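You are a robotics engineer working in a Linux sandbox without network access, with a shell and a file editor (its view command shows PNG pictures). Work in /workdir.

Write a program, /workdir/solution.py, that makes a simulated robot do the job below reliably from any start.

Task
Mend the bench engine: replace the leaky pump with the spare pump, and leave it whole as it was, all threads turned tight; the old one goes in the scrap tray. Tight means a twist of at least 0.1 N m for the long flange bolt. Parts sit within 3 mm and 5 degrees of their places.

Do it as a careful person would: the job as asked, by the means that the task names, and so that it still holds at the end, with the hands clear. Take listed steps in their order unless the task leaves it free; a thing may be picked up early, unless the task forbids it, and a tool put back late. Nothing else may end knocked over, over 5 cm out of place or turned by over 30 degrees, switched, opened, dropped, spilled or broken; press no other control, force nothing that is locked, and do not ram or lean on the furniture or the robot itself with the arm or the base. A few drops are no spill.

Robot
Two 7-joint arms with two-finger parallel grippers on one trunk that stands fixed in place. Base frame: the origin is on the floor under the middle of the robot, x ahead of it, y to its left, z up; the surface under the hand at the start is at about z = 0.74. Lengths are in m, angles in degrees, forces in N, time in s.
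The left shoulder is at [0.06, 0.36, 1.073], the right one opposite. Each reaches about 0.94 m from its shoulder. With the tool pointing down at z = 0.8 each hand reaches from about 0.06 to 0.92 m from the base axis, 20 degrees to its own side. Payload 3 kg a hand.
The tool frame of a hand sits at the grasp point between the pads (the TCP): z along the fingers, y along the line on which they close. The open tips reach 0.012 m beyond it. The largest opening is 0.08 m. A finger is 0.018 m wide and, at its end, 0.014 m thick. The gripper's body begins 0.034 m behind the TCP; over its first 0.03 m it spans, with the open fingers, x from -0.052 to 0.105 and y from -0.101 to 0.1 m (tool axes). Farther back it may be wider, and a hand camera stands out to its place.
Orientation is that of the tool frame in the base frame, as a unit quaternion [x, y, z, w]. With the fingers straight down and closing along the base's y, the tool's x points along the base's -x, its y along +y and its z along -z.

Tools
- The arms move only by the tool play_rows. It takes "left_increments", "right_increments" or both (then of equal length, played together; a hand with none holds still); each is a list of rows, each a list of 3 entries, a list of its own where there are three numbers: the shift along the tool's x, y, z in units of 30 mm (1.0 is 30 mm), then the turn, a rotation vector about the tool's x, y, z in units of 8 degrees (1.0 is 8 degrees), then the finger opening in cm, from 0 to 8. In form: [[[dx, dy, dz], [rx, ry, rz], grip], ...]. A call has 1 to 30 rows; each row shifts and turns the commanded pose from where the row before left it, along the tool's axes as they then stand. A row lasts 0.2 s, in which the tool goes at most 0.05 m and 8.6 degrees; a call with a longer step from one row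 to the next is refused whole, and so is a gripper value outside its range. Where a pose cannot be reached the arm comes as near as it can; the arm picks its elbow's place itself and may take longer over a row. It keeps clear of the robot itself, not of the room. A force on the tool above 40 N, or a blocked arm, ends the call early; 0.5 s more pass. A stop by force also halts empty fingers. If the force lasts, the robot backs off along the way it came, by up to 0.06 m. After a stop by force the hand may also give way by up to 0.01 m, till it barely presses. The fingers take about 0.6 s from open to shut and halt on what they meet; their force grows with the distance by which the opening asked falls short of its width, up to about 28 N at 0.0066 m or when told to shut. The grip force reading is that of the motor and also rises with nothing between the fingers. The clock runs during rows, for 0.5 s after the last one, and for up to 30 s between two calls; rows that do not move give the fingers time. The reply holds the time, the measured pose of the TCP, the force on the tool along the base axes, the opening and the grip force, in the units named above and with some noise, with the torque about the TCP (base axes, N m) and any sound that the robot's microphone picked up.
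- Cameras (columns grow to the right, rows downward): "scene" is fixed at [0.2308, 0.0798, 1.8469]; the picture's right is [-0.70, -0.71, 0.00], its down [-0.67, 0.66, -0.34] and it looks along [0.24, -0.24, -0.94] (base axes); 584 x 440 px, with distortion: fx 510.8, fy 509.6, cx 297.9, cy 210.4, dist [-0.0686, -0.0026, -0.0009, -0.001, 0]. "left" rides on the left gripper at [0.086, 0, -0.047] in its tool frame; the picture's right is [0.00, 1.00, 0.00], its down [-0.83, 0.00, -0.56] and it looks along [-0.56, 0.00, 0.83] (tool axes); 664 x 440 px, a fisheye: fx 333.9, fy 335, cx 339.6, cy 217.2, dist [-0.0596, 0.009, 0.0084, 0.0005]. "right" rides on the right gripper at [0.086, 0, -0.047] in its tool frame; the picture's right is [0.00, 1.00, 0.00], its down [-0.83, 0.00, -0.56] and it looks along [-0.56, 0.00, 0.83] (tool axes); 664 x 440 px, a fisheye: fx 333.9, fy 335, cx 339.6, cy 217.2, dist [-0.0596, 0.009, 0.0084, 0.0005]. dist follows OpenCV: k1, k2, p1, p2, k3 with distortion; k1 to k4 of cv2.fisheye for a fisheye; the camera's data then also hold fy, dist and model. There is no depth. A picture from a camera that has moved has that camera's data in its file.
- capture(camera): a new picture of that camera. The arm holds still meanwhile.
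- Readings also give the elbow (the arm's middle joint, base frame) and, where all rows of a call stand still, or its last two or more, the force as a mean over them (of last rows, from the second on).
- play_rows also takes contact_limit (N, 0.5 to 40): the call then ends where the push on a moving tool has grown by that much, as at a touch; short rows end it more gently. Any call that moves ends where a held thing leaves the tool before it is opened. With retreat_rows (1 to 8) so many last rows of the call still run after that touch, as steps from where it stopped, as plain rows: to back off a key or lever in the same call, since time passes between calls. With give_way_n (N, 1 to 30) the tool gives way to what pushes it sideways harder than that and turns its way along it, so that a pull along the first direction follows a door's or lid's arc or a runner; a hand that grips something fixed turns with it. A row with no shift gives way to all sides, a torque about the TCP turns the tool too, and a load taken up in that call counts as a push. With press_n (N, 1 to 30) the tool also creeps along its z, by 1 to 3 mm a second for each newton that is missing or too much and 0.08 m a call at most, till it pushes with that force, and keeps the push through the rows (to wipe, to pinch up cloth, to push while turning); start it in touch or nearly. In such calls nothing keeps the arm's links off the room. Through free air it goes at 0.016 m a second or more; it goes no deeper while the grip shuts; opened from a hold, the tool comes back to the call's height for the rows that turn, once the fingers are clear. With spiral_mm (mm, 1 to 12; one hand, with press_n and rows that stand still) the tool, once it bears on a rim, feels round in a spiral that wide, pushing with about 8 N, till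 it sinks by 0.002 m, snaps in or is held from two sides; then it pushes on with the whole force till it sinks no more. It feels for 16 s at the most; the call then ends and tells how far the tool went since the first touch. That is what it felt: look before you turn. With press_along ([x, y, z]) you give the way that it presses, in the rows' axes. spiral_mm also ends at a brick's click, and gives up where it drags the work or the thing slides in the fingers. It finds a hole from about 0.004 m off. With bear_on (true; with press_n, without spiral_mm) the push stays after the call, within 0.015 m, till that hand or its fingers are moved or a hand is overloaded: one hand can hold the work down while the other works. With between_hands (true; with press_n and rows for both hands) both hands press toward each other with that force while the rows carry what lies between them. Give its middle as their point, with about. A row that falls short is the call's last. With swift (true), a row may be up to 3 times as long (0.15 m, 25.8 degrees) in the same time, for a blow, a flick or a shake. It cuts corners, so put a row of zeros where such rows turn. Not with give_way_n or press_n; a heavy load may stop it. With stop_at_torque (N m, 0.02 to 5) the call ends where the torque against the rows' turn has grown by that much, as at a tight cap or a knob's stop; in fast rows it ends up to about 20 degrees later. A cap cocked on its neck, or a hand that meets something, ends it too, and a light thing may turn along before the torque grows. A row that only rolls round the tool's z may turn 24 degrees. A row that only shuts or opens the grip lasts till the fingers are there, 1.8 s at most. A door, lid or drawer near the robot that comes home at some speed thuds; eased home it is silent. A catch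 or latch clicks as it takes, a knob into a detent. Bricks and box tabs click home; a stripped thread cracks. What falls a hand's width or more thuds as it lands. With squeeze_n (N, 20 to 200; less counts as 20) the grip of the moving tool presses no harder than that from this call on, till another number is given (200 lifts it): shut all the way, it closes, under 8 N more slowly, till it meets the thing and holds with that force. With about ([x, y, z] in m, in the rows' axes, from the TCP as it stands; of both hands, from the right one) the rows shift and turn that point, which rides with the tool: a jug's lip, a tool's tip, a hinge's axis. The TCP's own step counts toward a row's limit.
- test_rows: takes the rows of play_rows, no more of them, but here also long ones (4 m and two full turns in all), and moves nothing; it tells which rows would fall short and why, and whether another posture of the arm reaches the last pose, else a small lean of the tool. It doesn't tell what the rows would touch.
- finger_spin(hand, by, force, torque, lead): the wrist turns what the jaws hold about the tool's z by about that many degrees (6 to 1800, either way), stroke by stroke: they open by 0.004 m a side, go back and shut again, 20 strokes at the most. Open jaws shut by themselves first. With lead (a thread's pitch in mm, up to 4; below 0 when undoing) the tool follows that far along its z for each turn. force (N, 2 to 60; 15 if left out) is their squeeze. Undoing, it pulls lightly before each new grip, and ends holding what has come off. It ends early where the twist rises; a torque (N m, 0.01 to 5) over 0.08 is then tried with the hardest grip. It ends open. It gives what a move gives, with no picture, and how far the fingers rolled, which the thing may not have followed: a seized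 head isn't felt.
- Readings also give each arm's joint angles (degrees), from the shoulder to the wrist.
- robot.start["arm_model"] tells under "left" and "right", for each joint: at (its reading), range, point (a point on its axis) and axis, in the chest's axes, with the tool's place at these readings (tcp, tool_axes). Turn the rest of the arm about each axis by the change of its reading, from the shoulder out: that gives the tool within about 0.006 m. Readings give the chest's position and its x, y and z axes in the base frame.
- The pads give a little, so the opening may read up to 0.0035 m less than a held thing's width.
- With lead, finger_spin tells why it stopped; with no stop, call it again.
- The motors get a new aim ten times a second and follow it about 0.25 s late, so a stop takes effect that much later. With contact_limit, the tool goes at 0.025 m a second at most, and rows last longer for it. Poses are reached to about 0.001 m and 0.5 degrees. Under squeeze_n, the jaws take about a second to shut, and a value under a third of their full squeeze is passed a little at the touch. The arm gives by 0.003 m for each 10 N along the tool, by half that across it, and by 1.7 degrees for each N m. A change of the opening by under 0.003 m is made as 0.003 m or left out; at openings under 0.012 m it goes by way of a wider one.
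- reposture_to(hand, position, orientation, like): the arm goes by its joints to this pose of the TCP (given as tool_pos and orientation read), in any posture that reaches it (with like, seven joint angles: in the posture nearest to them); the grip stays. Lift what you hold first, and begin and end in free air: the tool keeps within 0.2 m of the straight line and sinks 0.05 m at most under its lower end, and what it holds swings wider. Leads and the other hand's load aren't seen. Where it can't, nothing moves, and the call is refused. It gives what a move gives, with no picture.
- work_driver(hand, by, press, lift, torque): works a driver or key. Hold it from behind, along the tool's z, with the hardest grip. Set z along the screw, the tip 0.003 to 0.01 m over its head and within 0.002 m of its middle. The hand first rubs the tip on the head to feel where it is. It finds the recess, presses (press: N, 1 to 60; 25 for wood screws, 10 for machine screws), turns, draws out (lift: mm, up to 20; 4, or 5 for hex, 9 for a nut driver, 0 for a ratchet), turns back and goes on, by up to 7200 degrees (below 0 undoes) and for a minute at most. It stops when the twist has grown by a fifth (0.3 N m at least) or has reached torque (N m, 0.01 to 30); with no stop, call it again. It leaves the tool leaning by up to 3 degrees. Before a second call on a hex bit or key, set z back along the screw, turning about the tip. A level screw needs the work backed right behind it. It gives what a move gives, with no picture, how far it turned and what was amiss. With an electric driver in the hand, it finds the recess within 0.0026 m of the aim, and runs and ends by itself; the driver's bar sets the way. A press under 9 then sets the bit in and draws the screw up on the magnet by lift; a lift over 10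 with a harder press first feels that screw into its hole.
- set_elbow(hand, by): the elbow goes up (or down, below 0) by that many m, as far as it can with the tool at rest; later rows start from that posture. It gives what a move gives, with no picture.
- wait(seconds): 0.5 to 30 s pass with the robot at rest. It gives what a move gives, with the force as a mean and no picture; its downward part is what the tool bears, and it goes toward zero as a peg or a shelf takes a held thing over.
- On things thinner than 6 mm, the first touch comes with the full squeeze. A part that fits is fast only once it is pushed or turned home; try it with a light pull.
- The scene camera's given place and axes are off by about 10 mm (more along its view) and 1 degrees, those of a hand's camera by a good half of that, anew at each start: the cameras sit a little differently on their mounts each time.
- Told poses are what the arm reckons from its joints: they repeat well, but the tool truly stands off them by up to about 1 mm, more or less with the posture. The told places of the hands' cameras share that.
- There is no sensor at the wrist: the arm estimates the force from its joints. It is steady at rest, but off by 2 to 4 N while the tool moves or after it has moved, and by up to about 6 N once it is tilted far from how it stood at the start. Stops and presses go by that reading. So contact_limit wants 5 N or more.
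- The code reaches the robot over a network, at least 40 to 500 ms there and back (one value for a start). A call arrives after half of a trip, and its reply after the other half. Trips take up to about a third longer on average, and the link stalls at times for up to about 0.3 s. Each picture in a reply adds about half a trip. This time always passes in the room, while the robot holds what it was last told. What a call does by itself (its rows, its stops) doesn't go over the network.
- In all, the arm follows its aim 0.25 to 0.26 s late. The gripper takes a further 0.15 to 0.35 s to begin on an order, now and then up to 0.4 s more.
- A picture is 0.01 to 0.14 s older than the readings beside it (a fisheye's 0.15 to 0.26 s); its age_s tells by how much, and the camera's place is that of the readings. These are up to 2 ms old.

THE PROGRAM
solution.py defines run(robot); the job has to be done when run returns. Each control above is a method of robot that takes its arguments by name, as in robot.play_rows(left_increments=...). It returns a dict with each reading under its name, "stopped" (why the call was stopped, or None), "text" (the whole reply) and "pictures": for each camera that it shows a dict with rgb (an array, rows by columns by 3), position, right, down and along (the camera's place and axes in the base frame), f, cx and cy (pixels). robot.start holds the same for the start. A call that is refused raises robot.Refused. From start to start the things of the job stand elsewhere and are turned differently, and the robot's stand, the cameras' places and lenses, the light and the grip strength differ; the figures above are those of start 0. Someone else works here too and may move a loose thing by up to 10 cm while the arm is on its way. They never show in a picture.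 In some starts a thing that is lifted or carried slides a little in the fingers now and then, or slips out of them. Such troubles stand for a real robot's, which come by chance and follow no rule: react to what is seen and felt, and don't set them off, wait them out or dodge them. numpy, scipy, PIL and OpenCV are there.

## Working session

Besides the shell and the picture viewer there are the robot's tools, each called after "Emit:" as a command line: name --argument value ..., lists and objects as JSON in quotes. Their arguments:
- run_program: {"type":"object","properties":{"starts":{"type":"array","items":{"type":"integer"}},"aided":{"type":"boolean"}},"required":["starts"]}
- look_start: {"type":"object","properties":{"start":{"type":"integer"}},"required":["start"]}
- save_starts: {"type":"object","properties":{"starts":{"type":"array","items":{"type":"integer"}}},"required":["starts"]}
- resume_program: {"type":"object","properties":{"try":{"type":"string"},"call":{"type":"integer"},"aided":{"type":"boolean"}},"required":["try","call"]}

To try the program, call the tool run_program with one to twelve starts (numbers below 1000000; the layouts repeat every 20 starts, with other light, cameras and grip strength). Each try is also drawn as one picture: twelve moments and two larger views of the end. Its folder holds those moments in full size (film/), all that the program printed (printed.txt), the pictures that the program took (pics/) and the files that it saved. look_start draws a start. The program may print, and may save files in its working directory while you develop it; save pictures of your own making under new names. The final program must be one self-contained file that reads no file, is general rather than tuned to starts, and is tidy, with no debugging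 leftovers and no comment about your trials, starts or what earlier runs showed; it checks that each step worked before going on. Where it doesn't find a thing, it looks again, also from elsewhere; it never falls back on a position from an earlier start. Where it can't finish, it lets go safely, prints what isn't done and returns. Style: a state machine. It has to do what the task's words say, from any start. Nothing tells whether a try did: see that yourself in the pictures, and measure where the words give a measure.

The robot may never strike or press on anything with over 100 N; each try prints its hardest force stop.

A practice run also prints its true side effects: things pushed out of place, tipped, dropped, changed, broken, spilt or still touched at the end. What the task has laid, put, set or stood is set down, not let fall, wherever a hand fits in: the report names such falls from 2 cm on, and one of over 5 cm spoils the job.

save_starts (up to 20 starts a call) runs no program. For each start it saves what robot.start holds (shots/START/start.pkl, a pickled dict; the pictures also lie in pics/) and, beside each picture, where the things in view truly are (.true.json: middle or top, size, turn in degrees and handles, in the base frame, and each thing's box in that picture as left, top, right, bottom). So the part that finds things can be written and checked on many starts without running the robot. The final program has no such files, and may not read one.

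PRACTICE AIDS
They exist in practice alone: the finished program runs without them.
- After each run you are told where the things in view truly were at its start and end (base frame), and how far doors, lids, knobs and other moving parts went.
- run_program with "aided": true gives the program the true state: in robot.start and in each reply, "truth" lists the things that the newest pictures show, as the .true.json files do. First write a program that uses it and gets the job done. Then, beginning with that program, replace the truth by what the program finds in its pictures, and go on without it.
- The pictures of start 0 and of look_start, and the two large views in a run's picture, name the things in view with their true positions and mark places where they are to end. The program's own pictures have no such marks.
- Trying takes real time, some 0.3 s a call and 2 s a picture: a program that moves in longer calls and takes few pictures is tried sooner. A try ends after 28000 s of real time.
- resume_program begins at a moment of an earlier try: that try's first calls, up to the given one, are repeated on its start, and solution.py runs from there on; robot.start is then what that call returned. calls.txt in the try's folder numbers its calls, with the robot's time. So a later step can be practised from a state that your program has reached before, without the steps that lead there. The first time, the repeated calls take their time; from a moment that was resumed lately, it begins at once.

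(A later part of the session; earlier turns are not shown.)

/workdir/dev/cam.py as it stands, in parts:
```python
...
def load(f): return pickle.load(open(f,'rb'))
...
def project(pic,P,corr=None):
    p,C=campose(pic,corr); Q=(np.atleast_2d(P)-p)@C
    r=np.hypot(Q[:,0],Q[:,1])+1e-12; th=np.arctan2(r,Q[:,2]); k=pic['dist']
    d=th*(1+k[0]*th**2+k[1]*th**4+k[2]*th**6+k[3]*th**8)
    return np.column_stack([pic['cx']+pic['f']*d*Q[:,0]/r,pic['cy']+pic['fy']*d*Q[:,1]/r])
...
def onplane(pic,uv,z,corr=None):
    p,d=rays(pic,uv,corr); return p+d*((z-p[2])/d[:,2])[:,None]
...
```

Emit:
run_program --starts '[0,1]'

```text
start 0: the program ran to its end; ended at 58 s after 36 calls; force stops 0; side effects: none; picture: runs/005_start0/film.png
truly, at the start (base frame, m): spare pump middle [0.586, -0.455, 0.808], turned 171.0 degrees; spacer middle [0.514, -0.035, 0.945], turned -90.0 degrees; spacer middle [0.514, -0.185, 0.945], turned -90.0 degrees; spacer middle [0.664, -0.11, 0.945], turned -90.0 degrees; long flange bolt middle [0.514, -0.035, 0.939], turned -90.0 degrees; long flange bolt middle [0.514, -0.185, 0.939], turned -90.0 degrees; long flange bolt middle [0.664, -0.11, 0.939], turned -90.0 degrees; leaky pump middle [0.58, -0.11, 0.963], turned -90.0 degrees; swap scrap top [0.605, 0.175, 0.756], turned -90.0 degrees; scrap tray middle [0.605, 0.175, 0.767], turned -90.0 degrees; bench engine middle [0.61, -0.11, 0.846], turned -90.0 degrees
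truly, at the end (base frame, m): spare pump middle [0.586, -0.455, 0.808], turned 171.0 degrees; spacer middle [0.514, -0.035, 0.945], turned -90.0 degrees; spacer middle [0.514, -0.185, 0.945], turned -90.0 degrees; spacer middle [0.664, -0.11, 0.945], turned -90.0 degrees; long flange bolt middle [0.514, -0.035, 0.939], turned -90.0 degrees; long flange bolt middle [0.514, -0.185, 0.939], turned -90.0 degrees; long flange bolt middle [0.664, -0.11, 0.939], turned -90.0 degrees; leaky pump middle [0.58, -0.11, 0.963], turned -90.0 degrees; swap scrap top [0.605, 0.175, 0.756], turned -90.0 degrees; bench engine middle [0.61, -0.11, 0.846], turned -90.0 degrees; engine board middle [0.605, -0.11, 0.766], turned -90.0 degrees; pump change leaflet middle [0.886, -0.202, 0.873], turned -91.0 degrees; scrap tray middle [0.605, 0.175, 0.767], turned -90.0 degrees
104  1.0993] rpy [ -0.11  -0.23 179.77] F [-0.1  1.3 -1.3] M [-0.09, -0.05, -0.09] w 0.0239 g 0.0 q [15.7, 17.9, 7.9, 90.5, -2.4, 71.9, -155.9] stop None
[31.4] move [ 0.664 -0.11   1.1  ] pos [ 0.6642 -0.1094  1.1005] rpy [ -0.11  -0.23 179.77] F [-0.9  2.6 -1.3] M [-0.25, -0.15, -0.02] w 0.0239 g 0.1 q [15.7, 18.1, 7.9, 90.1, -2.4, 72.1, -155.8] stop None
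[32.5] move [ 0.664 -0.11   1.1  ] pos [ 0.6636 -0.1103  1.1   ] rpy [  -0.11    0.46 -179.66] F [0.6 1.9 0.1] M [-0.28, 0.09, 0.05] w 0.0239 g 0.1 q [15.6, 17.5, 8.0, 91.2, -2.7, 71.0, -156.2] stop None
[33.5] move [ 0.664 -0.11   1.1  ] pos [ 0.6644 -0.1101  1.1003] rpy [   0.23    0.23 -179.66] F [0.  1.5 0.1] M [-0.24, 0.06, 0.02] w 0.0239 g 0.1 q [15.8, 17.9, 7.9, 90.5, -2.9, 71.7, -156.1] stop None
real 19.05712342262268
[36.2] move [ 0.664 -0.11   1.1  ] pos [ 0.6643 -0.1104  1.0997] rpy [  -0.1     0.06 -120.25] F [ 0.9  1.5 -1. ] M [-0.23, 0.03, 0.01] w 0.0239 g 0.1 q [-10.7, 22.1, 39.7, 90.1, -14.4, 73.1, -208.5] stop None
[39.1] roll240 pos [ 0.6642 -0.1098  1.0989] rpy [ 0.34  0.35 -0.92] F [2.  0.9 0. ] M [-0.11, 0.13, 0.05] w 0.0239 g 0.1 q [13.7, 18.2, 10.1, 90.3, -2.9, 71.9, 25.2] stop None
[40.5] wait pos [ 0.6644 -0.1099  1.0999] rpy [ 0.34  0.23 -0.34] F [0.8 0.  0.1] M [0.01, 0.09, 0.02] w 0.0239 g 0.1 q [13.7, 18.1, 10.2, 90.3, -2.9, 71.9, 24.6] stop None
[43.4] roll-240 pos [ 0.6644 -0.1094  1.0998] rpy [  -0.3     0.17 -119.49] F [ 0.   0.  -0.6] M [-0.05, -0.05, -0.17] w 0.0239 g 0.0 q [-9.6, 21.9, 38.5, 89.9, -13.8, 73.1, -209.6] stop None
[44.7] wait pos [ 0.6644 -0.1096  1.0999] rpy [  -0.26    0.02 -120.1 ] F [-0.5  0.8 -0.2] M [-0.07, -0.09, -0.1] w 0.0239 g 0.0 q [-9.5, 21.9, 38.4, 89.9, -13.7, 73.2, -209.0] stop None
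[47.5] roll240+z pos [ 0.6641 -0.1097  1.0983] rpy [ 0.34  0.23 -0.57] F [1.7 1.6 0.2] M [-0.13, 0.07, -0.02] w 0.0239 g 0.0 q [14.5, 18.2, 9.3, 90.3, -2.6, 71.9, 24.7] stop None
[50.3] swift roll-240 pos [ 0.6644 -0.1097  1.0986] rpy [  -0.41   -0.03 -119.74] F [0.4 0.  0.1] M [-0.05, 0.0, -0.06] w 0.0239 g 0.1 q [-8.9, 21.9, 37.5, 89.8, -13.4, 73.2, -209.7] stop None
[51.7] wait pos [ 0.664  -0.1096  1.0993] rpy [  -0.31   -0.08 -120.25] F [ 1.9 -0.1 -0.5] M [0.06, 0.14, -0.09] w 0.0239 g 0.1 q [-8.8, 21.7, 37.4, 90.0, -13.4, 73.1, -209.1] stop None
[57.9] stroke pos [ 0.6637 -0.109   1.0991] rpy [  -0.21   -0.14 -119.84] F [ 0.9  0.6 -1.5] M [-0.02, 0.06, 0.01] w 0.0239 g 0.0 q [-10.1, 22.1, 39.2, 90.0, -14.2, 73.2, -209.0] stop None
real 36.92655563354492

start 1: the program ran to its end; ended at 49 s after 36 calls; force stops 0; side effects: none; picture: runs/005_start1/film.png
truly, at the start (base frame, m): spare pump middle [0.601, -0.208, 0.808], turned -54.0 degrees; spacer middle [0.464, 0.215, 0.945], turned -90.0 degrees; spacer middle [0.464, 0.065, 0.945], turned -90.0 degrees; spacer middle [0.614, 0.14, 0.945], turned -90.0 degrees; long flange bolt middle [0.464, 0.215, 0.939], turned -90.0 degrees; long flange bolt middle [0.464, 0.065, 0.939], turned -90.0 degrees; long flange bolt middle [0.614, 0.14, 0.939], turned -90.0 degrees; leaky pump middle [0.53, 0.14, 0.963], turned -90.0 degrees; swap scrap top [0.555, 0.425, 0.756], turned -90.0 degrees; bench engine middle [0.56, 0.14, 0.846], turned -90.0 degrees; scrap tray middle [0.555, 0.425, 0.767], turned -90.0 degrees
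truly, at the end (base frame, m): spare pump middle [0.601, -0.208, 0.808], turned -54.0 degrees; spacer middle [0.464, 0.215, 0.945], turned -90.0 degrees; spacer middle [0.464, 0.065, 0.945], turned -90.0 degrees; spacer middle [0.614, 0.14, 0.945], turned -90.0 degrees; long flange bolt middle [0.464, 0.215, 0.939], turned -90.0 degrees; long flange bolt middle [0.464, 0.065, 0.939], turned -90.0 degrees; long flange bolt middle [0.614, 0.14, 0.939], turned -90.0 degrees; leaky pump middle [0.53, 0.14, 0.963], turned -90.0 degrees; swap scrap top [0.555, 0.425, 0.756], turned -90.0 degrees; bench engine middle [0.56, 0.14, 0.846], turned -90.0 degrees; engine board middle [0.555, 0.14, 0.766], turned -90.0 degrees
0.11 -180.  ] F [-0.4 -2.4 -2.1] M [0.37, 0.01, -0.14] w 0.0241 g 0.0 q [13.6, 18.0, 10.4, 90.4, -3.2, 71.8, -155.5] stop None
[25.1] move [ 0.664 -0.11   1.1  ] pos [ 0.664  -0.1099  1.0999] rpy [  -0.23   -0.11 -180.  ] F [-0.6 -2.1 -2. ] M [0.39, 0.0, -0.12] w 0.0241 g 0.2 q [13.6, 18.1, 10.4, 90.4, -3.2, 71.9, -155.5] stop None
[25.9] move [ 0.664 -0.11   1.1  ] pos [ 0.6645 -0.1107  1.1008] rpy [   0.34    0.23 -180.  ] F [-0.4 -1.8 -2.7] M [0.31, 0.01, -0.02] w 0.0241 g 0.0 q [13.7, 18.0, 10.3, 90.3, -3.7, 71.9, -155.3] stop None
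[26.7] move [ 0.664 -0.11   1.1  ] pos [ 0.6637 -0.1095  1.0992] rpy [  -0.23   -0.11 -180.  ] F [-0.6 -1.4 -1.7] M [0.31, -0.09, -0.11] w 0.0241 g 0.0 q [13.6, 18.1, 10.4, 90.5, -3.2, 71.8, -155.5] stop None
real 15.186105728149414
[29.3] move [ 0.664 -0.11   1.1  ] pos [ 0.6641 -0.1112  1.1001] rpy [   0.16    0.04 -120.  ] F [-0.3  0.1 -1.9] M [0.05, -0.14, -0.05] w 0.0241 g 0.1 q [-11.0, 22.0, 40.1, 90.2, -14.8, 73.1, -208.6] stop None
[31.9] roll240 pos [ 0.6636 -0.1108  1.1005] rpy [-0.23 -0.   -0.57] F [ 0.2 -1.  -0.6] M [0.16, -0.08, -0.05] w 0.0241 g 0.1 q [13.5, 18.0, 10.5, 90.5, -3.6, 71.9, 25.2] stop None
[33.0] wait pos [ 0.6637 -0.1109  1.1004] rpy [-0.23  0.    0.  ] F [ 0.2 -1.1 -0.9] M [0.17, -0.07, -0.06] w 0.0241 g 0.0 q [13.4, 18.0, 10.6, 90.4, -3.6, 72.0, 24.6] stop None
[35.6] roll-240 pos [ 0.6642 -0.1111  1.1004] rpy [   0.16    0.04 -119.23] F [-2.   0.3 -0.5] M [0.14, -0.21, -0.05] w 0.0241 g 0.0 q [-9.8, 21.7, 38.6, 90.2, -14.1, 73.0, -209.8] stop None
[36.6] wait pos [ 0.6642 -0.1112  1.1003] rpy [   0.1    -0.06 -119.84] F [-2.4 -0.3 -0.4] M [0.16, -0.29, -0.06] w 0.0241 g 0.1 q [-9.7, 21.7, 38.5, 90.2, -14.1, 73.0, -209.3] stop None
[39.2] roll240+z pos [ 0.6641 -0.1102  1.1001] rpy [-0.23 -0.   -0.57] F [-1.1 -0.5 -1.4] M [0.15, 0.0, -0.14] w 0.0241 g 0.0 q [14.4, 18.0, 9.4, 90.4, -3.2, 71.9, 25.1] stop None
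[41.9] swift roll-240 pos [ 0.6635 -0.1099  1.0992] rpy [   0.26   -0.02 -119.33] F [-1.1 -1.4 -1. ] M [0.33, -0.21, -0.07] w 0.0241 g 0.1 q [-10.7, 21.9, 39.8, 90.4, -14.6, 72.9, -209.2] stop None
[42.9] wait pos [ 0.664  -0.1105  1.0992] rpy [   0.1    -0.06 -120.  ] F [-1.6 -2.  -0.8] M [0.43, -0.24, -0.12] w 0.0241 g 0.0 q [-10.6, 21.9, 39.7, 90.3, -14.6, 72.9, -208.7] stop None
[49.1] stroke pos [ 0.6636 -0.1109  1.0994] rpy [   0.3    -0.17 -119.49] F [-1.3  0.1 -1.2] M [0.14, -0.07, -0.1] w 0.024 g 0.0 q [-9.6, 21.5, 38.3, 90.5, -14.2, 72.8, -209.4] stop None
real 29.617387533187866
```

```bash
cd /workdir/runs; ls; cat 005*/printed.txt | cut -c1-190; grep real 006*/printed.txt; ls -l --time-style=full-iso 005*/printed.txt 006*/printed.txt
```

```text
002_start0
003_start0
004_start0
005_start0
005_start1
[2.1] move [0.45 0.4  1.2 ] pos [0.4506 0.3997 1.2   ] rpy [-0.23 -0.   -0.11] F [-0.2 -0.8  0.3] M [0.05, -0.12, 0.09] w 0.08 g 0.0 q [7.9, -30.9, -10.8, 129.5, -5.4, 81.0, -0.6] stop None
[7.7] move [ 0.664 -0.11   1.1  ] pos [ 0.6633 -0.1101  1.0995] rpy [  0.    -0.23 180.  ] F [ 1.2 -0.5 -0.3] M [0.1, 0.21, 0.04] w 0.0239 g 0.1 q [15.7, 18.0, 7.9, 90.3, -2.4, 72.0, -156.1]
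[9.0] wait pos [ 0.6634 -0.11    1.0992] rpy [ -0.11  -0.23 179.77] F [0.6 0.4 0. ] M [0.02, 0.07, 0.06] w 0.0239 g 0.0 q [15.7, 18.0, 7.9, 90.4, -2.4, 71.9, -155.9] stop None
[10.0] zero pos [ 0.6635 -0.11    1.0992] rpy [ -0.11  -0.23 179.77] F [0.6 0.6 0. ] M [0.01, 0.06, 0.06] w 0.0239 g 0.0 q [15.7, 18.0, 7.9, 90.4, -2.4, 71.9, -155.9] stop None
[11.1] zero pos [ 0.6634 -0.11    1.0992] rpy [ -0.11  -0.23 179.77] F [0.5 0.4 0. ] M [0.02, 0.06, 0.05] w 0.0239 g 0.0 q [15.7, 18.0, 7.9, 90.4, -2.4, 71.9, -155.9] stop None
[12.1] zero pos [ 0.6634 -0.11    1.0992] rpy [ -0.11  -0.23 179.77] F [ 0.7  0.5 -0.1] M [0.02, 0.08, 0.06] w 0.0239 g 0.1 q [15.7, 18.0, 7.9, 90.4, -2.4, 71.9, -155.9] stop None
[13.1] x+.2 pos [ 0.6634 -0.11    1.0992] rpy [ -0.11  -0.23 179.77] F [0.7 0.3 0.1] M [0.03, 0.08, 0.06] w 0.0239 g 0.0 q [15.7, 18.0, 7.9, 90.4, -2.4, 71.9, -155.9] stop None
[14.1] x+.2 pos [ 0.6634 -0.11    1.0992] rpy [ -0.11  -0.23 179.77] F [0.8 0.4 0.1] M [0.03, 0.09, 0.06] w 0.0239 g 0.0 q [15.7, 18.0, 7.9, 90.4, -2.4, 71.9, -155.9] stop None
[15.2] x+.2 pos [ 0.6634 -0.11    1.0992] rpy [ -0.11  -0.23 179.77] F [0.4 0.5 0. ] M [0.02, 0.06, 0.06] w 0.0239 g 0.1 q [15.7, 18.0, 7.9, 90.4, -2.4, 71.9, -155.9] stop None
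[16.1] x+.2 pos [ 0.6634 -0.11    1.0992] rpy [ -0.11  -0.23 179.77] F [0.7 0.5 0.1] M [0.01, 0.08, 0.06] w 0.0239 g 0.0 q [15.7, 18.0, 7.9, 90.4, -2.4, 71.9, -155.9] stop None
[17.2] x+.2 pos [ 0.6645 -0.1099  1.0994] rpy [ -0.11  -0.23 179.77] F [1.2 0.7 0.9] M [-0.04, 0.09, 0.06] w 0.0239 g 0.1 q [15.7, 18.1, 7.9, 90.2, -2.4, 72.0, -155.9] stop None
[18.2] x+.2 pos [ 0.6645 -0.1099  1.0994] rpy [ -0.11  -0.23 179.77] F [1.  0.6 1. ] M [-0.04, 0.07, 0.06] w 0.0239 g 0.1 q [15.7, 18.1, 7.9, 90.2, -2.4, 72.0, -155.9] stop None
[19.2] x+.2 pos [ 0.6645 -0.1099  1.0994] rpy [ -0.11  -0.23 179.77] F [1.  0.8 0.7] M [-0.05, 0.07, 0.06] w 0.0239 g 0.1 q [15.7, 18.1, 7.9, 90.2, -2.4, 72.0, -155.9] stop None
[20.2] x+.2 pos [ 0.6645 -0.1099  1.0994] rpy [ -0.11  -0.23 179.77] F [1.2 0.7 0.8] M [-0.04, 0.09, 0.05] w 0.0239 g 0.0 q [15.7, 18.1, 7.9, 90.2, -2.4, 72.0, -155.9] stop None
[21.2] y+.2 pos [ 0.6652 -0.1107  1.0993] rpy [ -0.11  -0.23 179.77] F [0.9 1.3 0.4] M [-0.14, 0.08, 0.1] w 0.0239 g 0.0 q [15.7, 18.2, 7.9, 90.1, -2.4, 72.0, -156.0] stop None
[22.2] y+.2 pos [ 0.6652 -0.1107  1.0993] rpy [ -0.11  -0.23 179.77] F [0.8 1.1 0.5] M [-0.11, 0.07, 0.1] w 0.0239 g 0.1 q [15.7, 18.2, 7.9, 90.1, -2.4, 72.0, -156.0] stop None
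[23.2] y+.2 pos [ 0.6652 -0.1106  1.0993] rpy [ -0.11  -0.23 179.77] F [1.1 1.1 0.4] M [-0.12, 0.1, 0.1] w 0.0239 g 0.2 q [15.7, 18.2, 7.9, 90.1, -2.4, 72.0, -156.0] stop None
[24.3] y+.2 pos [ 0.6652 -0.1107  1.0993] rpy [ -0.11  -0.23 179.77] F [0.7 1.  0.5] M [-0.11, 0.07, 0.1] w 0.0239 g 0.1 q [15.7, 18.2, 7.9, 90.1, -2.4, 72.0, -156.0] stop None
[25.3] y+.2 pos [ 0.6652 -0.1106  1.0993] rpy [ -0.11  -0.23 179.77] F [0.8 1.  0.5] M [-0.11, 0.07, 0.1] w 0.0239 g 0.0 q [15.7, 18.2, 7.9, 90.1, -2.4, 72.0, -156.0] stop None
[26.3] y+.2 pos [ 0.6652 -0.1106  1.0993] rpy [ -0.11  -0.23 179.77] F [0.7 1.  0.3] M [-0.11, 0.07, 0.1] w 0.0239 g 0.0 q [15.7, 18.2, 7.9, 90.1, -2.4, 72.0, -156.0] stop None
[27.3] y+.2 pos [ 0.6652 -0.1106  1.0993] rpy [ -0.11  -0.23 179.77] F [0.9 0.9 0.5] M [-0.1, 0.08, 0.1] w 0.0239 g 0.2 q [15.7, 18.2, 7.9, 90.1, -2.4, 72.0, -156.0] stop None
[28.4] y+.2 pos [ 0.6652 -0.1121  1.0994] rpy [ -0.11  -0.23 179.77] F [ 0.5  1.9 -0.2] M [-0.16, 0.1, 0.07] w 0.0239 g 0.0 q [15.6, 18.1, 7.8, 90.2, -2.4, 72.0, -156.1] stop None
[29.4] move [ 0.664 -0.11   1.1  ] pos [ 0.6643 -0.1094  1.1002] rpy [   0.34    0.23 -179.66] F [0.  2.  0.2] M [-0.14, 0.05, -0.05] w 0.0239 g 0.1 q [15.8, 18.0, 7.9, 90.4, -2.9, 71.8, -15
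[30.4] move [ 0.664 -0.11   1.1  ] pos [ 0.6635 -0.1104  1.0993] rpy [ -0.11  -0.23 179.77] F [-0.1  1.3 -1.3] M [-0.09, -0.05, -0.09] w 0.0239 g 0.0 q [15.7, 17.9, 7.9, 90.5, -2.4, 71.9, -1
[31.4] move [ 0.664 -0.11   1.1  ] pos [ 0.6642 -0.1094  1.1005] rpy [ -0.11  -0.23 179.77] F [-0.9  2.6 -1.3] M [-0.25, -0.15, -0.02] w 0.0239 g 0.1 q [15.7, 18.1, 7.9, 90.1, -2.4, 72.1, -1
[32.5] move [ 0.664 -0.11   1.1  ] pos [ 0.6636 -0.1103  1.1   ] rpy [  -0.11    0.46 -179.66] F [0.6 1.9 0.1] M [-0.28, 0.09, 0.05] w 0.0239 g 0.1 q [15.6, 17.5, 8.0, 91.2, -2.7, 71.0, -156
[33.5] move [ 0.664 -0.11   1.1  ] pos [ 0.6644 -0.1101  1.1003] rpy [   0.23    0.23 -179.66] F [0.  1.5 0.1] M [-0.24, 0.06, 0.02] w 0.0239 g 0.1 q [15.8, 17.9, 7.9, 90.5, -2.9, 71.7, -156
real 19.05712342262268
[36.2] move [ 0.664 -0.11   1.1  ] pos [ 0.6643 -0.1104  1.0997] rpy [  -0.1     0.06 -120.25] F [ 0.9  1.5 -1. ] M [-0.23, 0.03, 0.01] w 0.0239 g 0.1 q [-10.7, 22.1, 39.7, 90.1, -14.4, 73.1
[39.1] roll240 pos [ 0.6642 -0.1098  1.0989] rpy [ 0.34  0.35 -0.92] F [2.  0.9 0. ] M [-0.11, 0.13, 0.05] w 0.0239 g 0.1 q [13.7, 18.2, 10.1, 90.3, -2.9, 71.9, 25.2] stop None
[40.5] wait pos [ 0.6644 -0.1099  1.0999] rpy [ 0.34  0.23 -0.34] F [0.8 0.  0.1] M [0.01, 0.09, 0.02] w 0.0239 g 0.1 q [13.7, 18.1, 10.2, 90.3, -2.9, 71.9, 24.6] stop None
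[43.4] roll-240 pos [ 0.6644 -0.1094  1.0998] rpy [  -0.3     0.17 -119.49] F [ 0.   0.  -0.6] M [-0.05, -0.05, -0.17] w 0.0239 g 0.0 q [-9.6, 21.9, 38.5, 89.9, -13.8, 73.1, -209.6] stop Non
[44.7] wait pos [ 0.6644 -0.1096  1.0999] rpy [  -0.26    0.02 -120.1 ] F [-0.5  0.8 -0.2] M [-0.07, -0.09, -0.1] w 0.0239 g 0.0 q [-9.5, 21.9, 38.4, 89.9, -13.7, 73.2, -209.0] stop None
[47.5] roll240+z pos [ 0.6641 -0.1097  1.0983] rpy [ 0.34  0.23 -0.57] F [1.7 1.6 0.2] M [-0.13, 0.07, -0.02] w 0.0239 g 0.0 q [14.5, 18.2, 9.3, 90.3, -2.6, 71.9, 24.7] stop None
[50.3] swift roll-240 pos [ 0.6644 -0.1097  1.0986] rpy [  -0.41   -0.03 -119.74] F [0.4 0.  0.1] M [-0.05, 0.0, -0.06] w 0.0239 g 0.1 q [-8.9, 21.9, 37.5, 89.8, -13.4, 73.2, -209.7] stop No
[51.7] wait pos [ 0.664  -0.1096  1.0993] rpy [  -0.31   -0.08 -120.25] F [ 1.9 -0.1 -0.5] M [0.06, 0.14, -0.09] w 0.0239 g 0.1 q [-8.8, 21.7, 37.4, 90.0, -13.4, 73.1, -209.1] stop None
[57.9] stroke pos [ 0.6637 -0.109   1.0991] rpy [  -0.21   -0.14 -119.84] F [ 0.9  0.6 -1.5] M [-0.02, 0.06, 0.01] w 0.0239 g 0.0 q [-10.1, 22.1, 39.2, 90.0, -14.2, 73.2, -209.0] stop None
real 36.92655563354492
[1.2] move [0.45 0.4  1.2 ] pos [0.45   0.3999 1.1998] rpy [-0.11 -0.   -0.11] F [-1.2  0.5  0.6] M [0.18, -0.31, -0.1] w 0.08 g 0.1 q [-1.1, -30.5, -3.7, 129.7, -1.8, 80.7, -4.2] stop None
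[6.6] move [ 0.664 -0.11   1.1  ] pos [ 0.6641 -0.1102  1.0998] rpy [  -0.23   -0.11 -180.  ] F [-1.4 -1.6 -0.3] M [0.23, -0.12, -0.05] w 0.0241 g 0.0 q [13.6, 18.1, 10.4, 90.4, -3.2, 71.9, 
[7.7] wait pos [ 0.6641 -0.1102  1.0998] rpy [  -0.23   -0.11 -180.  ] F [-0.8 -2.2 -0.6] M [0.33, -0.12, -0.01] w 0.0241 g 0.1 q [13.6, 18.1, 10.3, 90.4, -3.2, 71.9, -155.6] stop None
[8.4] zero pos [ 0.6641 -0.1102  1.0998] rpy [  -0.23   -0.11 -180.  ] F [-0.8 -2.2 -0.6] M [0.34, -0.11, 0.0] w 0.0241 g 0.1 q [13.6, 18.1, 10.3, 90.4, -3.2, 71.9, -155.6] stop None
[9.2] zero pos [ 0.6641 -0.1102  1.0998] rpy [  -0.23   -0.11 -180.  ] F [-0.8 -2.1 -0.6] M [0.33, -0.11, 0.0] w 0.0241 g 0.0 q [13.6, 18.1, 10.3, 90.4, -3.2, 71.9, -155.6] stop None
[10.0] zero pos [ 0.6641 -0.1102  1.0998] rpy [  -0.23   -0.11 -180.  ] F [-0.8 -2.1 -0.6] M [0.33, -0.12, 0.0] w 0.0241 g 0.0 q [13.6, 18.1, 10.3, 90.4, -3.2, 71.9, -155.6] stop None
[10.8] x+.2 pos [ 0.6641 -0.1102  1.0998] rpy [  -0.23   -0.11 -180.  ] F [-0.9 -2.2 -0.6] M [0.33, -0.12, 0.0] w 0.0241 g 0.0 q [13.6, 18.1, 10.3, 90.4, -3.2, 71.9, -155.6] stop None
[11.6] x+.2 pos [ 0.6641 -0.1103  1.0998] rpy [  -0.23   -0.11 -180.  ] F [-0.9 -2.1 -0.6] M [0.33, -0.11, 0.0] w 0.0241 g 0.0 q [13.6, 18.1, 10.3, 90.4, -3.2, 71.9, -155.6] stop None
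[12.4] x+.2 pos [ 0.6641 -0.1102  1.0998] rpy [  -0.23   -0.11 -180.  ] F [-0.8 -2.2 -0.5] M [0.34, -0.11, 0.0] w 0.0241 g 0.0 q [13.6, 18.1, 10.3, 90.4, -3.2, 71.9, -155.6] stop None
[13.2] x+.2 pos [ 0.665  -0.1097  1.0998] rpy [  -0.23   -0.11 -180.  ] F [-0.5 -2.1 -0.9] M [0.34, -0.06, -0.08] w 0.0241 g 0.1 q [13.6, 18.3, 10.3, 90.1, -3.2, 72.0, -155.6] stop None
[14.0] x+.2 pos [ 0.6651 -0.1098  1.0997] rpy [  -0.23   -0.11 -180.  ] F [-0.5 -2.2 -1. ] M [0.35, -0.06, -0.07] w 0.0241 g 0.1 q [13.6, 18.3, 10.3, 90.1, -3.2, 71.9, -155.6] stop None
[14.8] x+.2 pos [ 0.6651 -0.1097  1.0997] rpy [  -0.23   -0.11 -180.  ] F [-0.4 -2.1 -1. ] M [0.34, -0.05, -0.07] w 0.0241 g 0.2 q [13.6, 18.3, 10.3, 90.1, -3.2, 71.9, -155.6] stop None
[15.6] x+.2 pos [ 0.6651 -0.1098  1.0997] rpy [  -0.23   -0.11 -180.  ] F [-0.5 -2.1 -0.9] M [0.33, -0.06, -0.08] w 0.0241 g 0.0 q [13.6, 18.3, 10.3, 90.1, -3.2, 71.9, -155.6] stop None
[16.4] x+.2 pos [ 0.6651 -0.1098  1.0997] rpy [  -0.23   -0.11 -180.  ] F [-0.5 -2.1 -0.9] M [0.33, -0.06, -0.07] w 0.0241 g 0.1 q [13.6, 18.3, 10.3, 90.1, -3.2, 71.9, -155.6] stop None
[17.1] y+.2 pos [ 0.6651 -0.1098  1.0997] rpy [  -0.23   -0.11 -180.  ] F [-0.5 -2.1 -0.9] M [0.34, -0.06, -0.08] w 0.0241 g 0.1 q [13.6, 18.3, 10.3, 90.1, -3.2, 71.9, -155.6] stop None
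[17.9] y+.2 pos [ 0.6656 -0.1109  1.1   ] rpy [  -0.23   -0.11 -180.  ] F [-0.8 -1.6 -1. ] M [0.22, -0.05, -0.11] w 0.0241 g 0.0 q [13.5, 18.3, 10.3, 90.1, -3.2, 72.0, -155.7] stop None
[18.7] y+.2 pos [ 0.6656 -0.1108  1.0999] rpy [  -0.23   -0.11 -180.  ] F [-0.8 -1.7 -1. ] M [0.23, -0.04, -0.12] w 0.0241 g 0.0 q [13.5, 18.3, 10.3, 90.1, -3.2, 72.0, -155.7] stop None
[19.5] y+.2 pos [ 0.6656 -0.1108  1.0999] rpy [  -0.23   -0.11 -180.  ] F [-0.8 -1.7 -1. ] M [0.23, -0.05, -0.11] w 0.0241 g 0.1 q [13.5, 18.3, 10.3, 90.1, -3.2, 72.0, -155.7] stop None
[20.3] y+.2 pos [ 0.6656 -0.1108  1.0999] rpy [  -0.23   -0.11 -180.  ] F [-0.8 -1.7 -1. ] M [0.22, -0.04, -0.11] w 0.0241 g 0.0 q [13.5, 18.3, 10.3, 90.1, -3.2, 72.0, -155.6] stop None
[21.1] y+.2 pos [ 0.6656 -0.1108  1.0999] rpy [  -0.23   -0.11 -180.  ] F [-0.7 -1.7 -1. ] M [0.23, -0.04, -0.11] w 0.0241 g 0.1 q [13.5, 18.3, 10.3, 90.1, -3.2, 72.0, -155.7] stop None
[21.9] y+.2 pos [ 0.6656 -0.1108  1.0999] rpy [  -0.23   -0.11 -180.  ] F [-0.7 -1.7 -1. ] M [0.22, -0.03, -0.11] w 0.0241 g 0.1 q [13.5, 18.3, 10.3, 90.1, -3.2, 72.0, -155.6] stop None
[22.7] y+.2 pos [ 0.6659 -0.1117  1.0997] rpy [  -0.23   -0.11 -180.  ] F [-0.7 -0.9 -1.3] M [0.11, 0.0, -0.11] w 0.0241 g 0.1 q [13.5, 18.3, 10.3, 90.0, -3.2, 72.0, -155.7] stop None
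[23.5] move [ 0.664 -0.11   1.1  ] pos [ 0.6642 -0.1104  1.0997] rpy [   0.34    0.23 -180.  ] F [-0.6 -1.9 -1.8] M [0.27, -0.05, -0.11] w 0.0241 g 0.1 q [13.8, 18.0, 10.3, 90.5, -3.7, 71.8,
[24.3] move [ 0.664 -0.11   1.1  ] pos [ 0.6633 -0.109   1.0999] rpy [  -0.23   -0.11 -180.  ] F [-0.4 -2.4 -2.1] M [0.37, 0.01, -0.14] w 0.0241 g 0.0 q [13.6, 18.0, 10.4, 90.4, -3.2, 71.8, 
[25.1] move [ 0.664 -0.11   1.1  ] pos [ 0.664  -0.1099  1.0999] rpy [  -0.23   -0.11 -180.  ] F [-0.6 -2.1 -2. ] M [0.39, 0.0, -0.12] w 0.0241 g 0.2 q [13.6, 18.1, 10.4, 90.4, -3.2, 71.9, -
[25.9] move [ 0.664 -0.11   1.1  ] pos [ 0.6645 -0.1107  1.1008] rpy [   0.34    0.23 -180.  ] F [-0.4 -1.8 -2.7] M [0.31, 0.01, -0.02] w 0.0241 g 0.0 q [13.7, 18.0, 10.3, 90.3, -3.7, 71.9, 
[26.7] move [ 0.664 -0.11   1.1  ] pos [ 0.6637 -0.1095  1.0992] rpy [  -0.23   -0.11 -180.  ] F [-0.6 -1.4 -1.7] M [0.31, -0.09, -0.11] w 0.0241 g 0.0 q [13.6, 18.1, 10.4, 90.5, -3.2, 71.8,
real 15.186105728149414
[29.3] move [ 0.664 -0.11   1.1  ] pos [ 0.6641 -0.1112  1.1001] rpy [   0.16    0.04 -120.  ] F [-0.3  0.1 -1.9] M [0.05, -0.14, -0.05] w 0.0241 g 0.1 q [-11.0, 22.0, 40.1, 90.2, -14.8, 73.
[31.9] roll240 pos [ 0.6636 -0.1108  1.1005] rpy [-0.23 -0.   -0.57] F [ 0.2 -1.  -0.6] M [0.16, -0.08, -0.05] w 0.0241 g 0.1 q [13.5, 18.0, 10.5, 90.5, -3.6, 71.9, 25.2] stop None
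[33.0] wait pos [ 0.6637 -0.1109  1.1004] rpy [-0.23  0.    0.  ] F [ 0.2 -1.1 -0.9] M [0.17, -0.07, -0.06] w 0.0241 g 0.0 q [13.4, 18.0, 10.6, 90.4, -3.6, 72.0, 24.6] stop None
[35.6] roll-240 pos [ 0.6642 -0.1111  1.1004] rpy [   0.16    0.04 -119.23] F [-2.   0.3 -0.5] M [0.14, -0.21, -0.05] w 0.0241 g 0.0 q [-9.8, 21.7, 38.6, 90.2, -14.1, 73.0, -209.8] stop None
[36.6] wait pos [ 0.6642 -0.1112  1.1003] rpy [   0.1    -0.06 -119.84] F [-2.4 -0.3 -0.4] M [0.16, -0.29, -0.06] w 0.0241 g 0.1 q [-9.7, 21.7, 38.5, 90.2, -14.1, 73.0, -209.3] stop None
[39.2] roll240+z pos [ 0.6641 -0.1102  1.1001] rpy [-0.23 -0.   -0.57] F [-1.1 -0.5 -1.4] M [0.15, 0.0, -0.14] w 0.0241 g 0.0 q [14.4, 18.0, 9.4, 90.4, -3.2, 71.9, 25.1] stop None
[41.9] swift roll-240 pos [ 0.6635 -0.1099  1.0992] rpy [   0.26   -0.02 -119.33] F [-1.1 -1.4 -1. ] M [0.33, -0.21, -0.07] w 0.0241 g 0.1 q [-10.7, 21.9, 39.8, 90.4, -14.6, 72.9, -209.2] st
[42.9] wait pos [ 0.664  -0.1105  1.0992] rpy [   0.1    -0.06 -120.  ] F [-1.6 -2.  -0.8] M [0.43, -0.24, -0.12] w 0.0241 g 0.0 q [-10.6, 21.9, 39.7, 90.3, -14.6, 72.9, -208.7] stop None
[49.1] stroke pos [ 0.6636 -0.1109  1.0994] rpy [   0.3    -0.17 -119.49] F [-1.3  0.1 -1.2] M [0.14, -0.07, -0.1] w 0.024 g 0.0 q [-9.6, 21.5, 38.3, 90.5, -14.2, 72.8, -209.4] stop None
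real 29.617387533187866
-rw-r--r-- 1 agent agent 6695 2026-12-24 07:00:05.333127359 +0000 005_start0/printed.txt
-rw-r--r-- 1 agent agent 6891 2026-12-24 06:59:59.327385682 +0000 005_start1/printed.txtgrep: 006*/printed.txt: No such file or directory
ls: cannot access '006*/printed.txt': No such file or directory
```

```bash
cd /workdir/dev; cat > t3.py <<'EOF'
from cam import *
np.set_printoptions(suppress=True,precision=4,linewidth=150)
D='../runs/003_start0/'
S={k:load(D+k+'.pkl') for k in ['a0','a1','a2','a3','a4','a5','a6','a7','a8','a9','a10']}
c=np.array([-0.0051,-0.0019,-0.0086,0.0013,-0.0063,0.0079]); np.save('corr0.npy',c)
def tri(name,obs):
    r=least_squares(lambda P:np.concatenate([project(S[k]['pic'],P,c)[0]-uv for k,uv in obs]),[0.55,-0.2,0.8],x_scale=0.01)
    print(name,r.x,r.x-[0.564,-0.11,0],r.fun.round(1))
def dark(k,uv,w=6):
    g=S[k]['pic']['rgb'].astype(float).sum(2); x,y=uv; p=g[y-w:y+w+1,x-w:x+w+1]
    m=np.clip((p.min()+p.max())/2-p,0,None); Y,X=np.mgrid[y-w:y+w+1,x-w:x+w+1]
    return k,np.array([(m*X).sum(),(m*Y).sum()])/m.sum()
tri('h1',[dark('a10',(266,139),14),dark('a1',(175,96)),dark('a3',(129,93)),dark('a7',(521,23),9)])
tri('h2',[dark('a10',(365,137),14),dark('a1',(199,92)),dark('a3',(158,87)),dark('a7',(503,82),9),dark('a9',(537,10),8)])
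tri('h3',[dark('a10',(461,141),14),dark('a1',(224,89)),dark('a3',(192,81)),dark('a7',(483,129),9),dark('a9',(583,24),8)])
for z in (0.78,0.784,0.79):
    print(z,onplane(S['a10']['pic'],[(225,112),(501,114),(228,168),(492,170)],z,c)-[0.564,-0.11,0])
print('board',onplane(S['a1']['pic'],[(113,97),(117,262),(576,261),(577,82)],0.752,c)-[0.564,-0.11,0])
EOF
python3 t3.py
```

```text
h1 [ 0.4802 -0.3695  0.792 ] [-0.0838 -0.2595  0.792 ] [-0.2 -0.2 -0.1 -0.2 -0.6 -0.1 -0.7  0.4]
h2 [ 0.4803 -0.3246  0.7919] [-0.0837 -0.2146  0.7919] [-0.1 -0.2 -0.2 -0.1 -0.5 -0.1 -0.7  0.2  0.1 -0.3]
h3 [ 0.4805 -0.2798  0.7917] [-0.0835 -0.1698  0.7917] [ 0.  -0.  -0.  -0.1 -0.4 -0.1 -0.6 -0.   0.2 -0.4]
0.78 [[-0.0946 -0.2822  0.78  ]
 [-0.096  -0.1444  0.78  ]
 [-0.0639 -0.2851  0.78  ]
 [-0.0638 -0.1435  0.78  ]]
0.784 [[-0.0957 -0.2807  0.784 ]
 [-0.097  -0.1465  0.784 ]
 [-0.0658 -0.2835  0.784 ]
 [-0.0657 -0.1457  0.784 ]]
0.79 [[-0.0974 -0.2784  0.79  ]
 [-0.0986 -0.1497  0.79  ]
 [-0.0686 -0.2811  0.79  ]
 [-0.0686 -0.1489  0.79  ]]
board [[-0.1143 -0.4238  0.752 ]
 [ 0.1958 -0.4321  0.752 ]
 [ 0.2034  0.4529  0.752 ]
 [-0.142   0.4454  0.752 ]]
```

```bash
cd /workdir/dev; cat > lib0.py <<'EOF'
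import numpy as np, cv2, pickle, time
from scipy.spatial.transform import Rotation as Rot
np.set_printoptions(suppress=True, precision=4, linewidth=170)
Z = [0, 0, 0]
DOWN = np.diag([-1.0, 1.0, -1.0])
def rz(deg): return Rot.from_euler('z', deg, degrees=True).as_matrix()
def ry(deg): return Rot.from_euler('y', deg, degrees=True).as_matrix()
def rx(deg): return Rot.from_euler('x', deg, degrees=True).as_matrix()
def down(yaw=0.0, pitch=0.0): return rz(yaw) @ ry(pitch) @ DOWN
LAST = {}
class Arm:
    def __init__(s, robot, hand):
        s.robot, s.hand = robot, hand
        LAST['r'] = robot.start
        s.grip = min(8, s.width * 100)
        s.sync()
    @property
    def r(s): return LAST['r']
    def sync(s): s.cp, s.cR = s.pos, s.R
    @property
    def pos(s): return np.array(s.r[s.hand + '_tool_pos'])
    @property
    def R(s): return Rot.from_quat(s.r[s.hand + '_orientation']).as_matrix()
    @property
    def width(s): return s.r[s.hand + '_gripper_width']
    @property
    def force(s): return np.array(s.r[s.hand + '_force'])
    def show(s, tag=''):
        r = s.r; h = s.hand
        e = Rot.from_matrix(s.R @ DOWN.T).as_euler('xyz', degrees=True).round(1)
        extra = [l for l in r['text'].split('\n') if not l.startswith(('left_', 'right_', 'time_s', 'chest')) and 'joints allow' not in l]
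        print(f"[{r['time_s']:.0f}] {tag} p{s.pos} e{e} F{s.force} Mz {r[h+'_moment'][2]} w {s.width} g {r[h+'_grip_force']} q7 {r[h+'_joint angles'][6]}", extra or '')
    def play(s, rows, **kw):
        LAST['r'] = s.robot.play_rows(**{s.hand + '_increments': rows}, **kw)
        for d, w, g in rows:
            s.cp = s.cp + s.cR @ np.array(d) * 0.03; s.cR = s.cR @ Rot.from_rotvec(np.radians(np.array(w) * 8.0)).as_matrix()
        s.grip = rows[-1][2]
        if s.r['stopped'] or 'press_n' in kw or 'give_way_n' in kw: s.sync()
        return s.r
    def rows(s, p, R, step=0.04, turn=7.5):
        p0, R0 = s.cp, s.cR
        rv = Rot.from_matrix(R0.T @ R).as_rotvec()
        n = int(max(1, np.ceil(np.linalg.norm(p - p0) / step), np.ceil(np.degrees(np.linalg.norm(rv)) / turn)))
        out = []
        for i in range(n):
            Ri = R0 @ Rot.from_rotvec(rv * i / n).as_matrix()
            out.append([(Ri.T @ (p - p0) / n / 0.03).tolist(), (np.degrees(rv) / n / 8).tolist(), s.grip])
        return out
    def move(s, p, R=None, step=0.04, tag='move', quiet=False, **kw):
        p = np.array(p, float); R = s.cR if R is None else R
        rows = s.rows(p, R, step)
        for i in range(0, len(rows), 30):
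            s.play(rows[i:i + 30], **kw)
            if s.r['stopped']: break
        if not quiet or s.r['stopped']: s.show(tag + ' ' + str(p.round(4)))
    def roll(s, deg):
        n = int(np.ceil(abs(deg) / 24)); s.play([[Z, [0, 0, -deg / n / 8], s.grip]] * n)
    def jaws(s, cm, **kw):
        s.play([[Z, Z, cm]], **kw); s.show('jaws')
    def shot(s, name, cam=None):
        cam = cam or s.hand
        r = s.robot.capture(camera=cam)
        p = r['pictures'][cam]
        cv2.imwrite(f'{name}.png', p['rgb'][..., ::-1])
        pickle.dump(dict(pic=p, pos=s.pos, R=s.R, truth=r.get('truth'), width=s.width), open(f'{name}.pkl', 'wb'))
        return r
    def spin(s, by, **kw):
        t = time.time()
        LAST['r'] = s.robot.finger_spin(hand=s.hand, by=by, **kw); s.show(f'spin {by} {kw} real {time.time()-t:.1f}')
        s.grip = s.width * 100; s.sync()
    def wait(s, t=0.5, quiet=False):
        LAST['r'] = s.robot.wait(seconds=t)
        if not quiet: s.show('wait')
    def truth(s, *names, near=None, cam=None):
        for o in s.robot.capture(camera=cam or s.hand).get('truth', []):
            if any(n in o['name'] for n in names) and (near is None or np.linalg.norm(np.array(o['centre'][:2]) - near[:2]) < 0.03):
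                print('    T', o['name'], o.get('centre'), o.get('yaw'), o.get('tilt'), o.get('foot_top_z'))
    def stroke(s, deg, dz, opening=2.3, **kw):
        """deg: turn seen from above (+ = undo)."""
        n = int(np.ceil(abs(deg) / 24))
        s.play([[Z, Z, 0]] + [[[0, 0, -dz / n / 0.03], [0, 0, -deg / n / 8], 0]] * n + [[Z, Z, 0], [Z, Z, opening]] + [[Z, [0, 0, deg / n / 8], opening]] * n, **kw)
EOF
cat > e4.py <<'EOF'
def run(robot):
    R = Arm(robot, 'right'); L = Arm(robot, 'left')
    L.move([0.45, 0.40, 1.2], down(), quiet=True)
    S = np.array([0.564, -0.11, 0]); A = S + [0.1, 0, 0]; B = S + [-0.05, 0.075, 0]; C = S + [-0.05, -0.075, 0]
    up = lambda p, z: np.array([p[0], p[1], z])
    R.grip = 2.3
    R.move(up(A, 1.06), down(90), quiet=True)
    R.move(up(A, 0.995)); R.move(up(A, 0.982), step=0.002, contact_limit=6, tag='touch body 90'); R.wait()
    R.move(up(A, 1.06), down(90), quiet=True); R.move(up(A, 1.06), down(0), quiet=True)
    R.move(up(A, 0.995)); R.move(up(A, 0.982), step=0.002, contact_limit=6, tag='touch cam 0'); R.wait()
    R.move(up(A, 1.0), quiet=True); R.jaws(0); R.move(up(A, 0.985), step=0.002, contact_limit=6, tag='touch head'); R.wait()
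    R.move(up(A, 1.06), down(0), quiet=True); R.grip = 2.3
    R.move(up(C, 1.06), down(0), quiet=True); R.move(up(C, 0.995)); R.move(up(C, 0.9875), step=0.002, contact_limit=6, tag='C'); R.wait()
    R.roll(-60); R.show()
    t = time.time()
    for i in range(10):
        R.stroke(240, 0.0008 if i > 4 else 0); R.show('stroke')
        if i in (0, 8, 9): R.truth('bolt', near=C)
    print('real', time.time() - t)
    R.jaws(0); R.wait()
    R.move(R.cp + [0, 0, 0.005], step=0.002, contact_limit=8); R.wait(); R.truth('bolt', 'spacer', near=C); R.shot('c0')
EOF
cat lib0.py e4.py > ../solution.py
```

```text
(no output)
```

Emit:
run_program --starts '[0]' --aided true

```text
start 0: the program ran to its end; ended at 66 s after 39 calls; force stops 2, the hardest at 43 N; side effects: none; picture: runs/006_start0/film.png
truly, at the start (base frame, m): spare pump middle [0.586, -0.455, 0.808], turned 171.0 degrees; spacer middle [0.514, -0.035, 0.945], turned -90.0 degrees; spacer middle [0.514, -0.185, 0.945], turned -90.0 degrees; spacer middle [0.664, -0.11, 0.945], turned -90.0 degrees; long flange bolt middle [0.514, -0.035, 0.939], turned -90.0 degrees; long flange bolt middle [0.514, -0.185, 0.939], turned -90.0 degrees; long flange bolt middle [0.664, -0.11, 0.939], turned -90.0 degrees; leaky pump middle [0.58, -0.11, 0.963], turned -90.0 degrees; swap scrap top [0.605, 0.175, 0.756], turned -90.0 degrees; scrap tray middle [0.605, 0.175, 0.767], turned -90.0 degrees; bench engine middle [0.61, -0.11, 0.846], turned -90.0 degrees
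truly, at the end (base frame, m): spare pump middle [0.586, -0.455, 0.808], turned 171.0 degrees; spacer middle [0.512, -0.04, 0.945], turned -88.0 degrees; spacer middle [0.517, -0.19, 0.945], turned -88.0 degrees; spacer middle [0.665, -0.11, 0.945], turned -88.0 degrees; long flange bolt middle [0.512, -0.04, 0.939], turned -88.0 degrees; long flange bolt middle [0.517, -0.19, 0.939], turned -88.0 degrees; long flange bolt middle [0.665, -0.11, 0.939], turned -88.0 degrees; leaky pump middle [0.58, -0.113, 0.963], turned -88.0 degrees; swap scrap top [0.605, 0.175, 0.756], turned -90.0 degrees; bench engine middle [0.611, -0.112, 0.846], turned -88.0 degrees; engine board middle [0.605, -0.11, 0.766], turned -90.0 degrees; pump change leaflet middle [0.886, -0.202, 0.873], turned -91.0 degrees; scrap tray middle [0.605, 0.175, 0.767], turned -90.0 degrees
d 24.0 degrees)', 'stops so far: 2, the hardest at 43 N']
[54] stroke p[ 0.4968 -0.1833  0.9944] e[  0.3  -0.4 -77.7] F[ 1.1  1.  -0.6] Mz -0.14 w 0.0 g 21.9 q7 -208.5 ['right hand out of reach, approached as far as the arm can: row 2 (row 2: joint 2, 7 at its end (1 is at the shoulder); short by 0.001 m and 24.0 degrees)', 'stops so far: 2, the hardest at 43 N']
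[56] stroke p[ 0.4962 -0.1826  0.9946] e[  0.3  -0.4 -76.9] F[ 1.1 -0.5 -1.8] Mz -0.16 w 0.0 g 21.9 q7 -208.9 ['right hand out of reach, approached as far as the arm can: row 2 (row 2: joint 2, 7 at its end (1 is at the shoulder); short by 0.001 m and 24.0 degrees)', 'stops so far: 2, the hardest at 43 N']
[57] stroke p[ 0.4953 -0.182   0.9945] e[  0.3  -0.4 -77.1] F[ 0.7 -0.2 -1.5] Mz -0.13 w 0.0 g 21.5 q7 -208.7 ['right hand out of reach, approached as far as the arm can: row 2 (row 2: joint 2, 7 at its end (1 is at the shoulder); short by 0.001 m and 24.0 degrees)', 'stops so far: 2, the hardest at 43 N']
[58] stroke p[ 0.4942 -0.1808  0.9952] e[  0.3  -0.4 -77.1] F[ 0.9 -0.8 -0.5] Mz -0.08 w 0.0 g 21.3 q7 -208.5 ['right hand out of reach, approached as far as the arm can: row 2 (row 2: joint 2, 7 at its end (1 is at the shoulder); short by 0.001 m and 24.0 degrees)', 'stops so far: 2, the hardest at 43 N']
    T long flange bolt [0.517, -0.19, 0.939] -88.0 0 [0.899, 0.978]
[60] stroke p[ 0.4937 -0.18    0.9949] e[ -0.1  -0.5 -76.6] F[-0.5  0.8 -0.3] Mz 0.01 w 0.0 g 21.7 q7 -208.9 ['right hand out of reach, approached as far as the arm can: row 2 (row 2: joint 2, 7 at its end (1 is at the shoulder); short by 0.001 m and 24.0 degrees)', 'stops so far: 2, the hardest at 43 N']
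    T long flange bolt [0.517, -0.19, 0.939] -88.0 0 [0.899, 0.978]
real 24.03629732131958
[61] jaws p[ 0.4937 -0.1801  0.9949] e[ -0.1  -0.5 -76.6] F[-0.5  0.5 -0.5] Mz 0.01 w 0.0 g 21.8 q7 -208.9 ['stops so far: 2, the hardest at 43 N']
[62] wait p[ 0.4937 -0.1801  0.9949] e[ -0.1  -0.5 -76.6] F[-0.5  0.6 -0.4] Mz 0.02 w 0.0 g 21.9 q7 -208.9 ['stops so far: 2, the hardest at 43 N']
[64] move [ 0.4988 -0.1854  1.0019] p[ 0.4935 -0.1803  0.9998] e[ -0.1  -0.5 -76.6] F[ 0.   1.  -1.6] Mz 0.04 w 0.0 g 21.5 q7 -208.8 ['stops so far: 2, the hardest at 43 N']
[65] wait p[ 0.4935 -0.1803  0.9999] e[ -0.1  -0.5 -76.6] F[ 0.   1.4 -1.4] Mz 0.04 w 0.0 g 21.3 q7 -208.8 ['stops so far: 2, the hardest at 43 N']
    T spacer [0.517, -0.19, 0.945] -88.0 0 [0.923, 0.968]
    T long flange bolt [0.517, -0.19, 0.939] -88.0 0 [0.899, 0.978]
```

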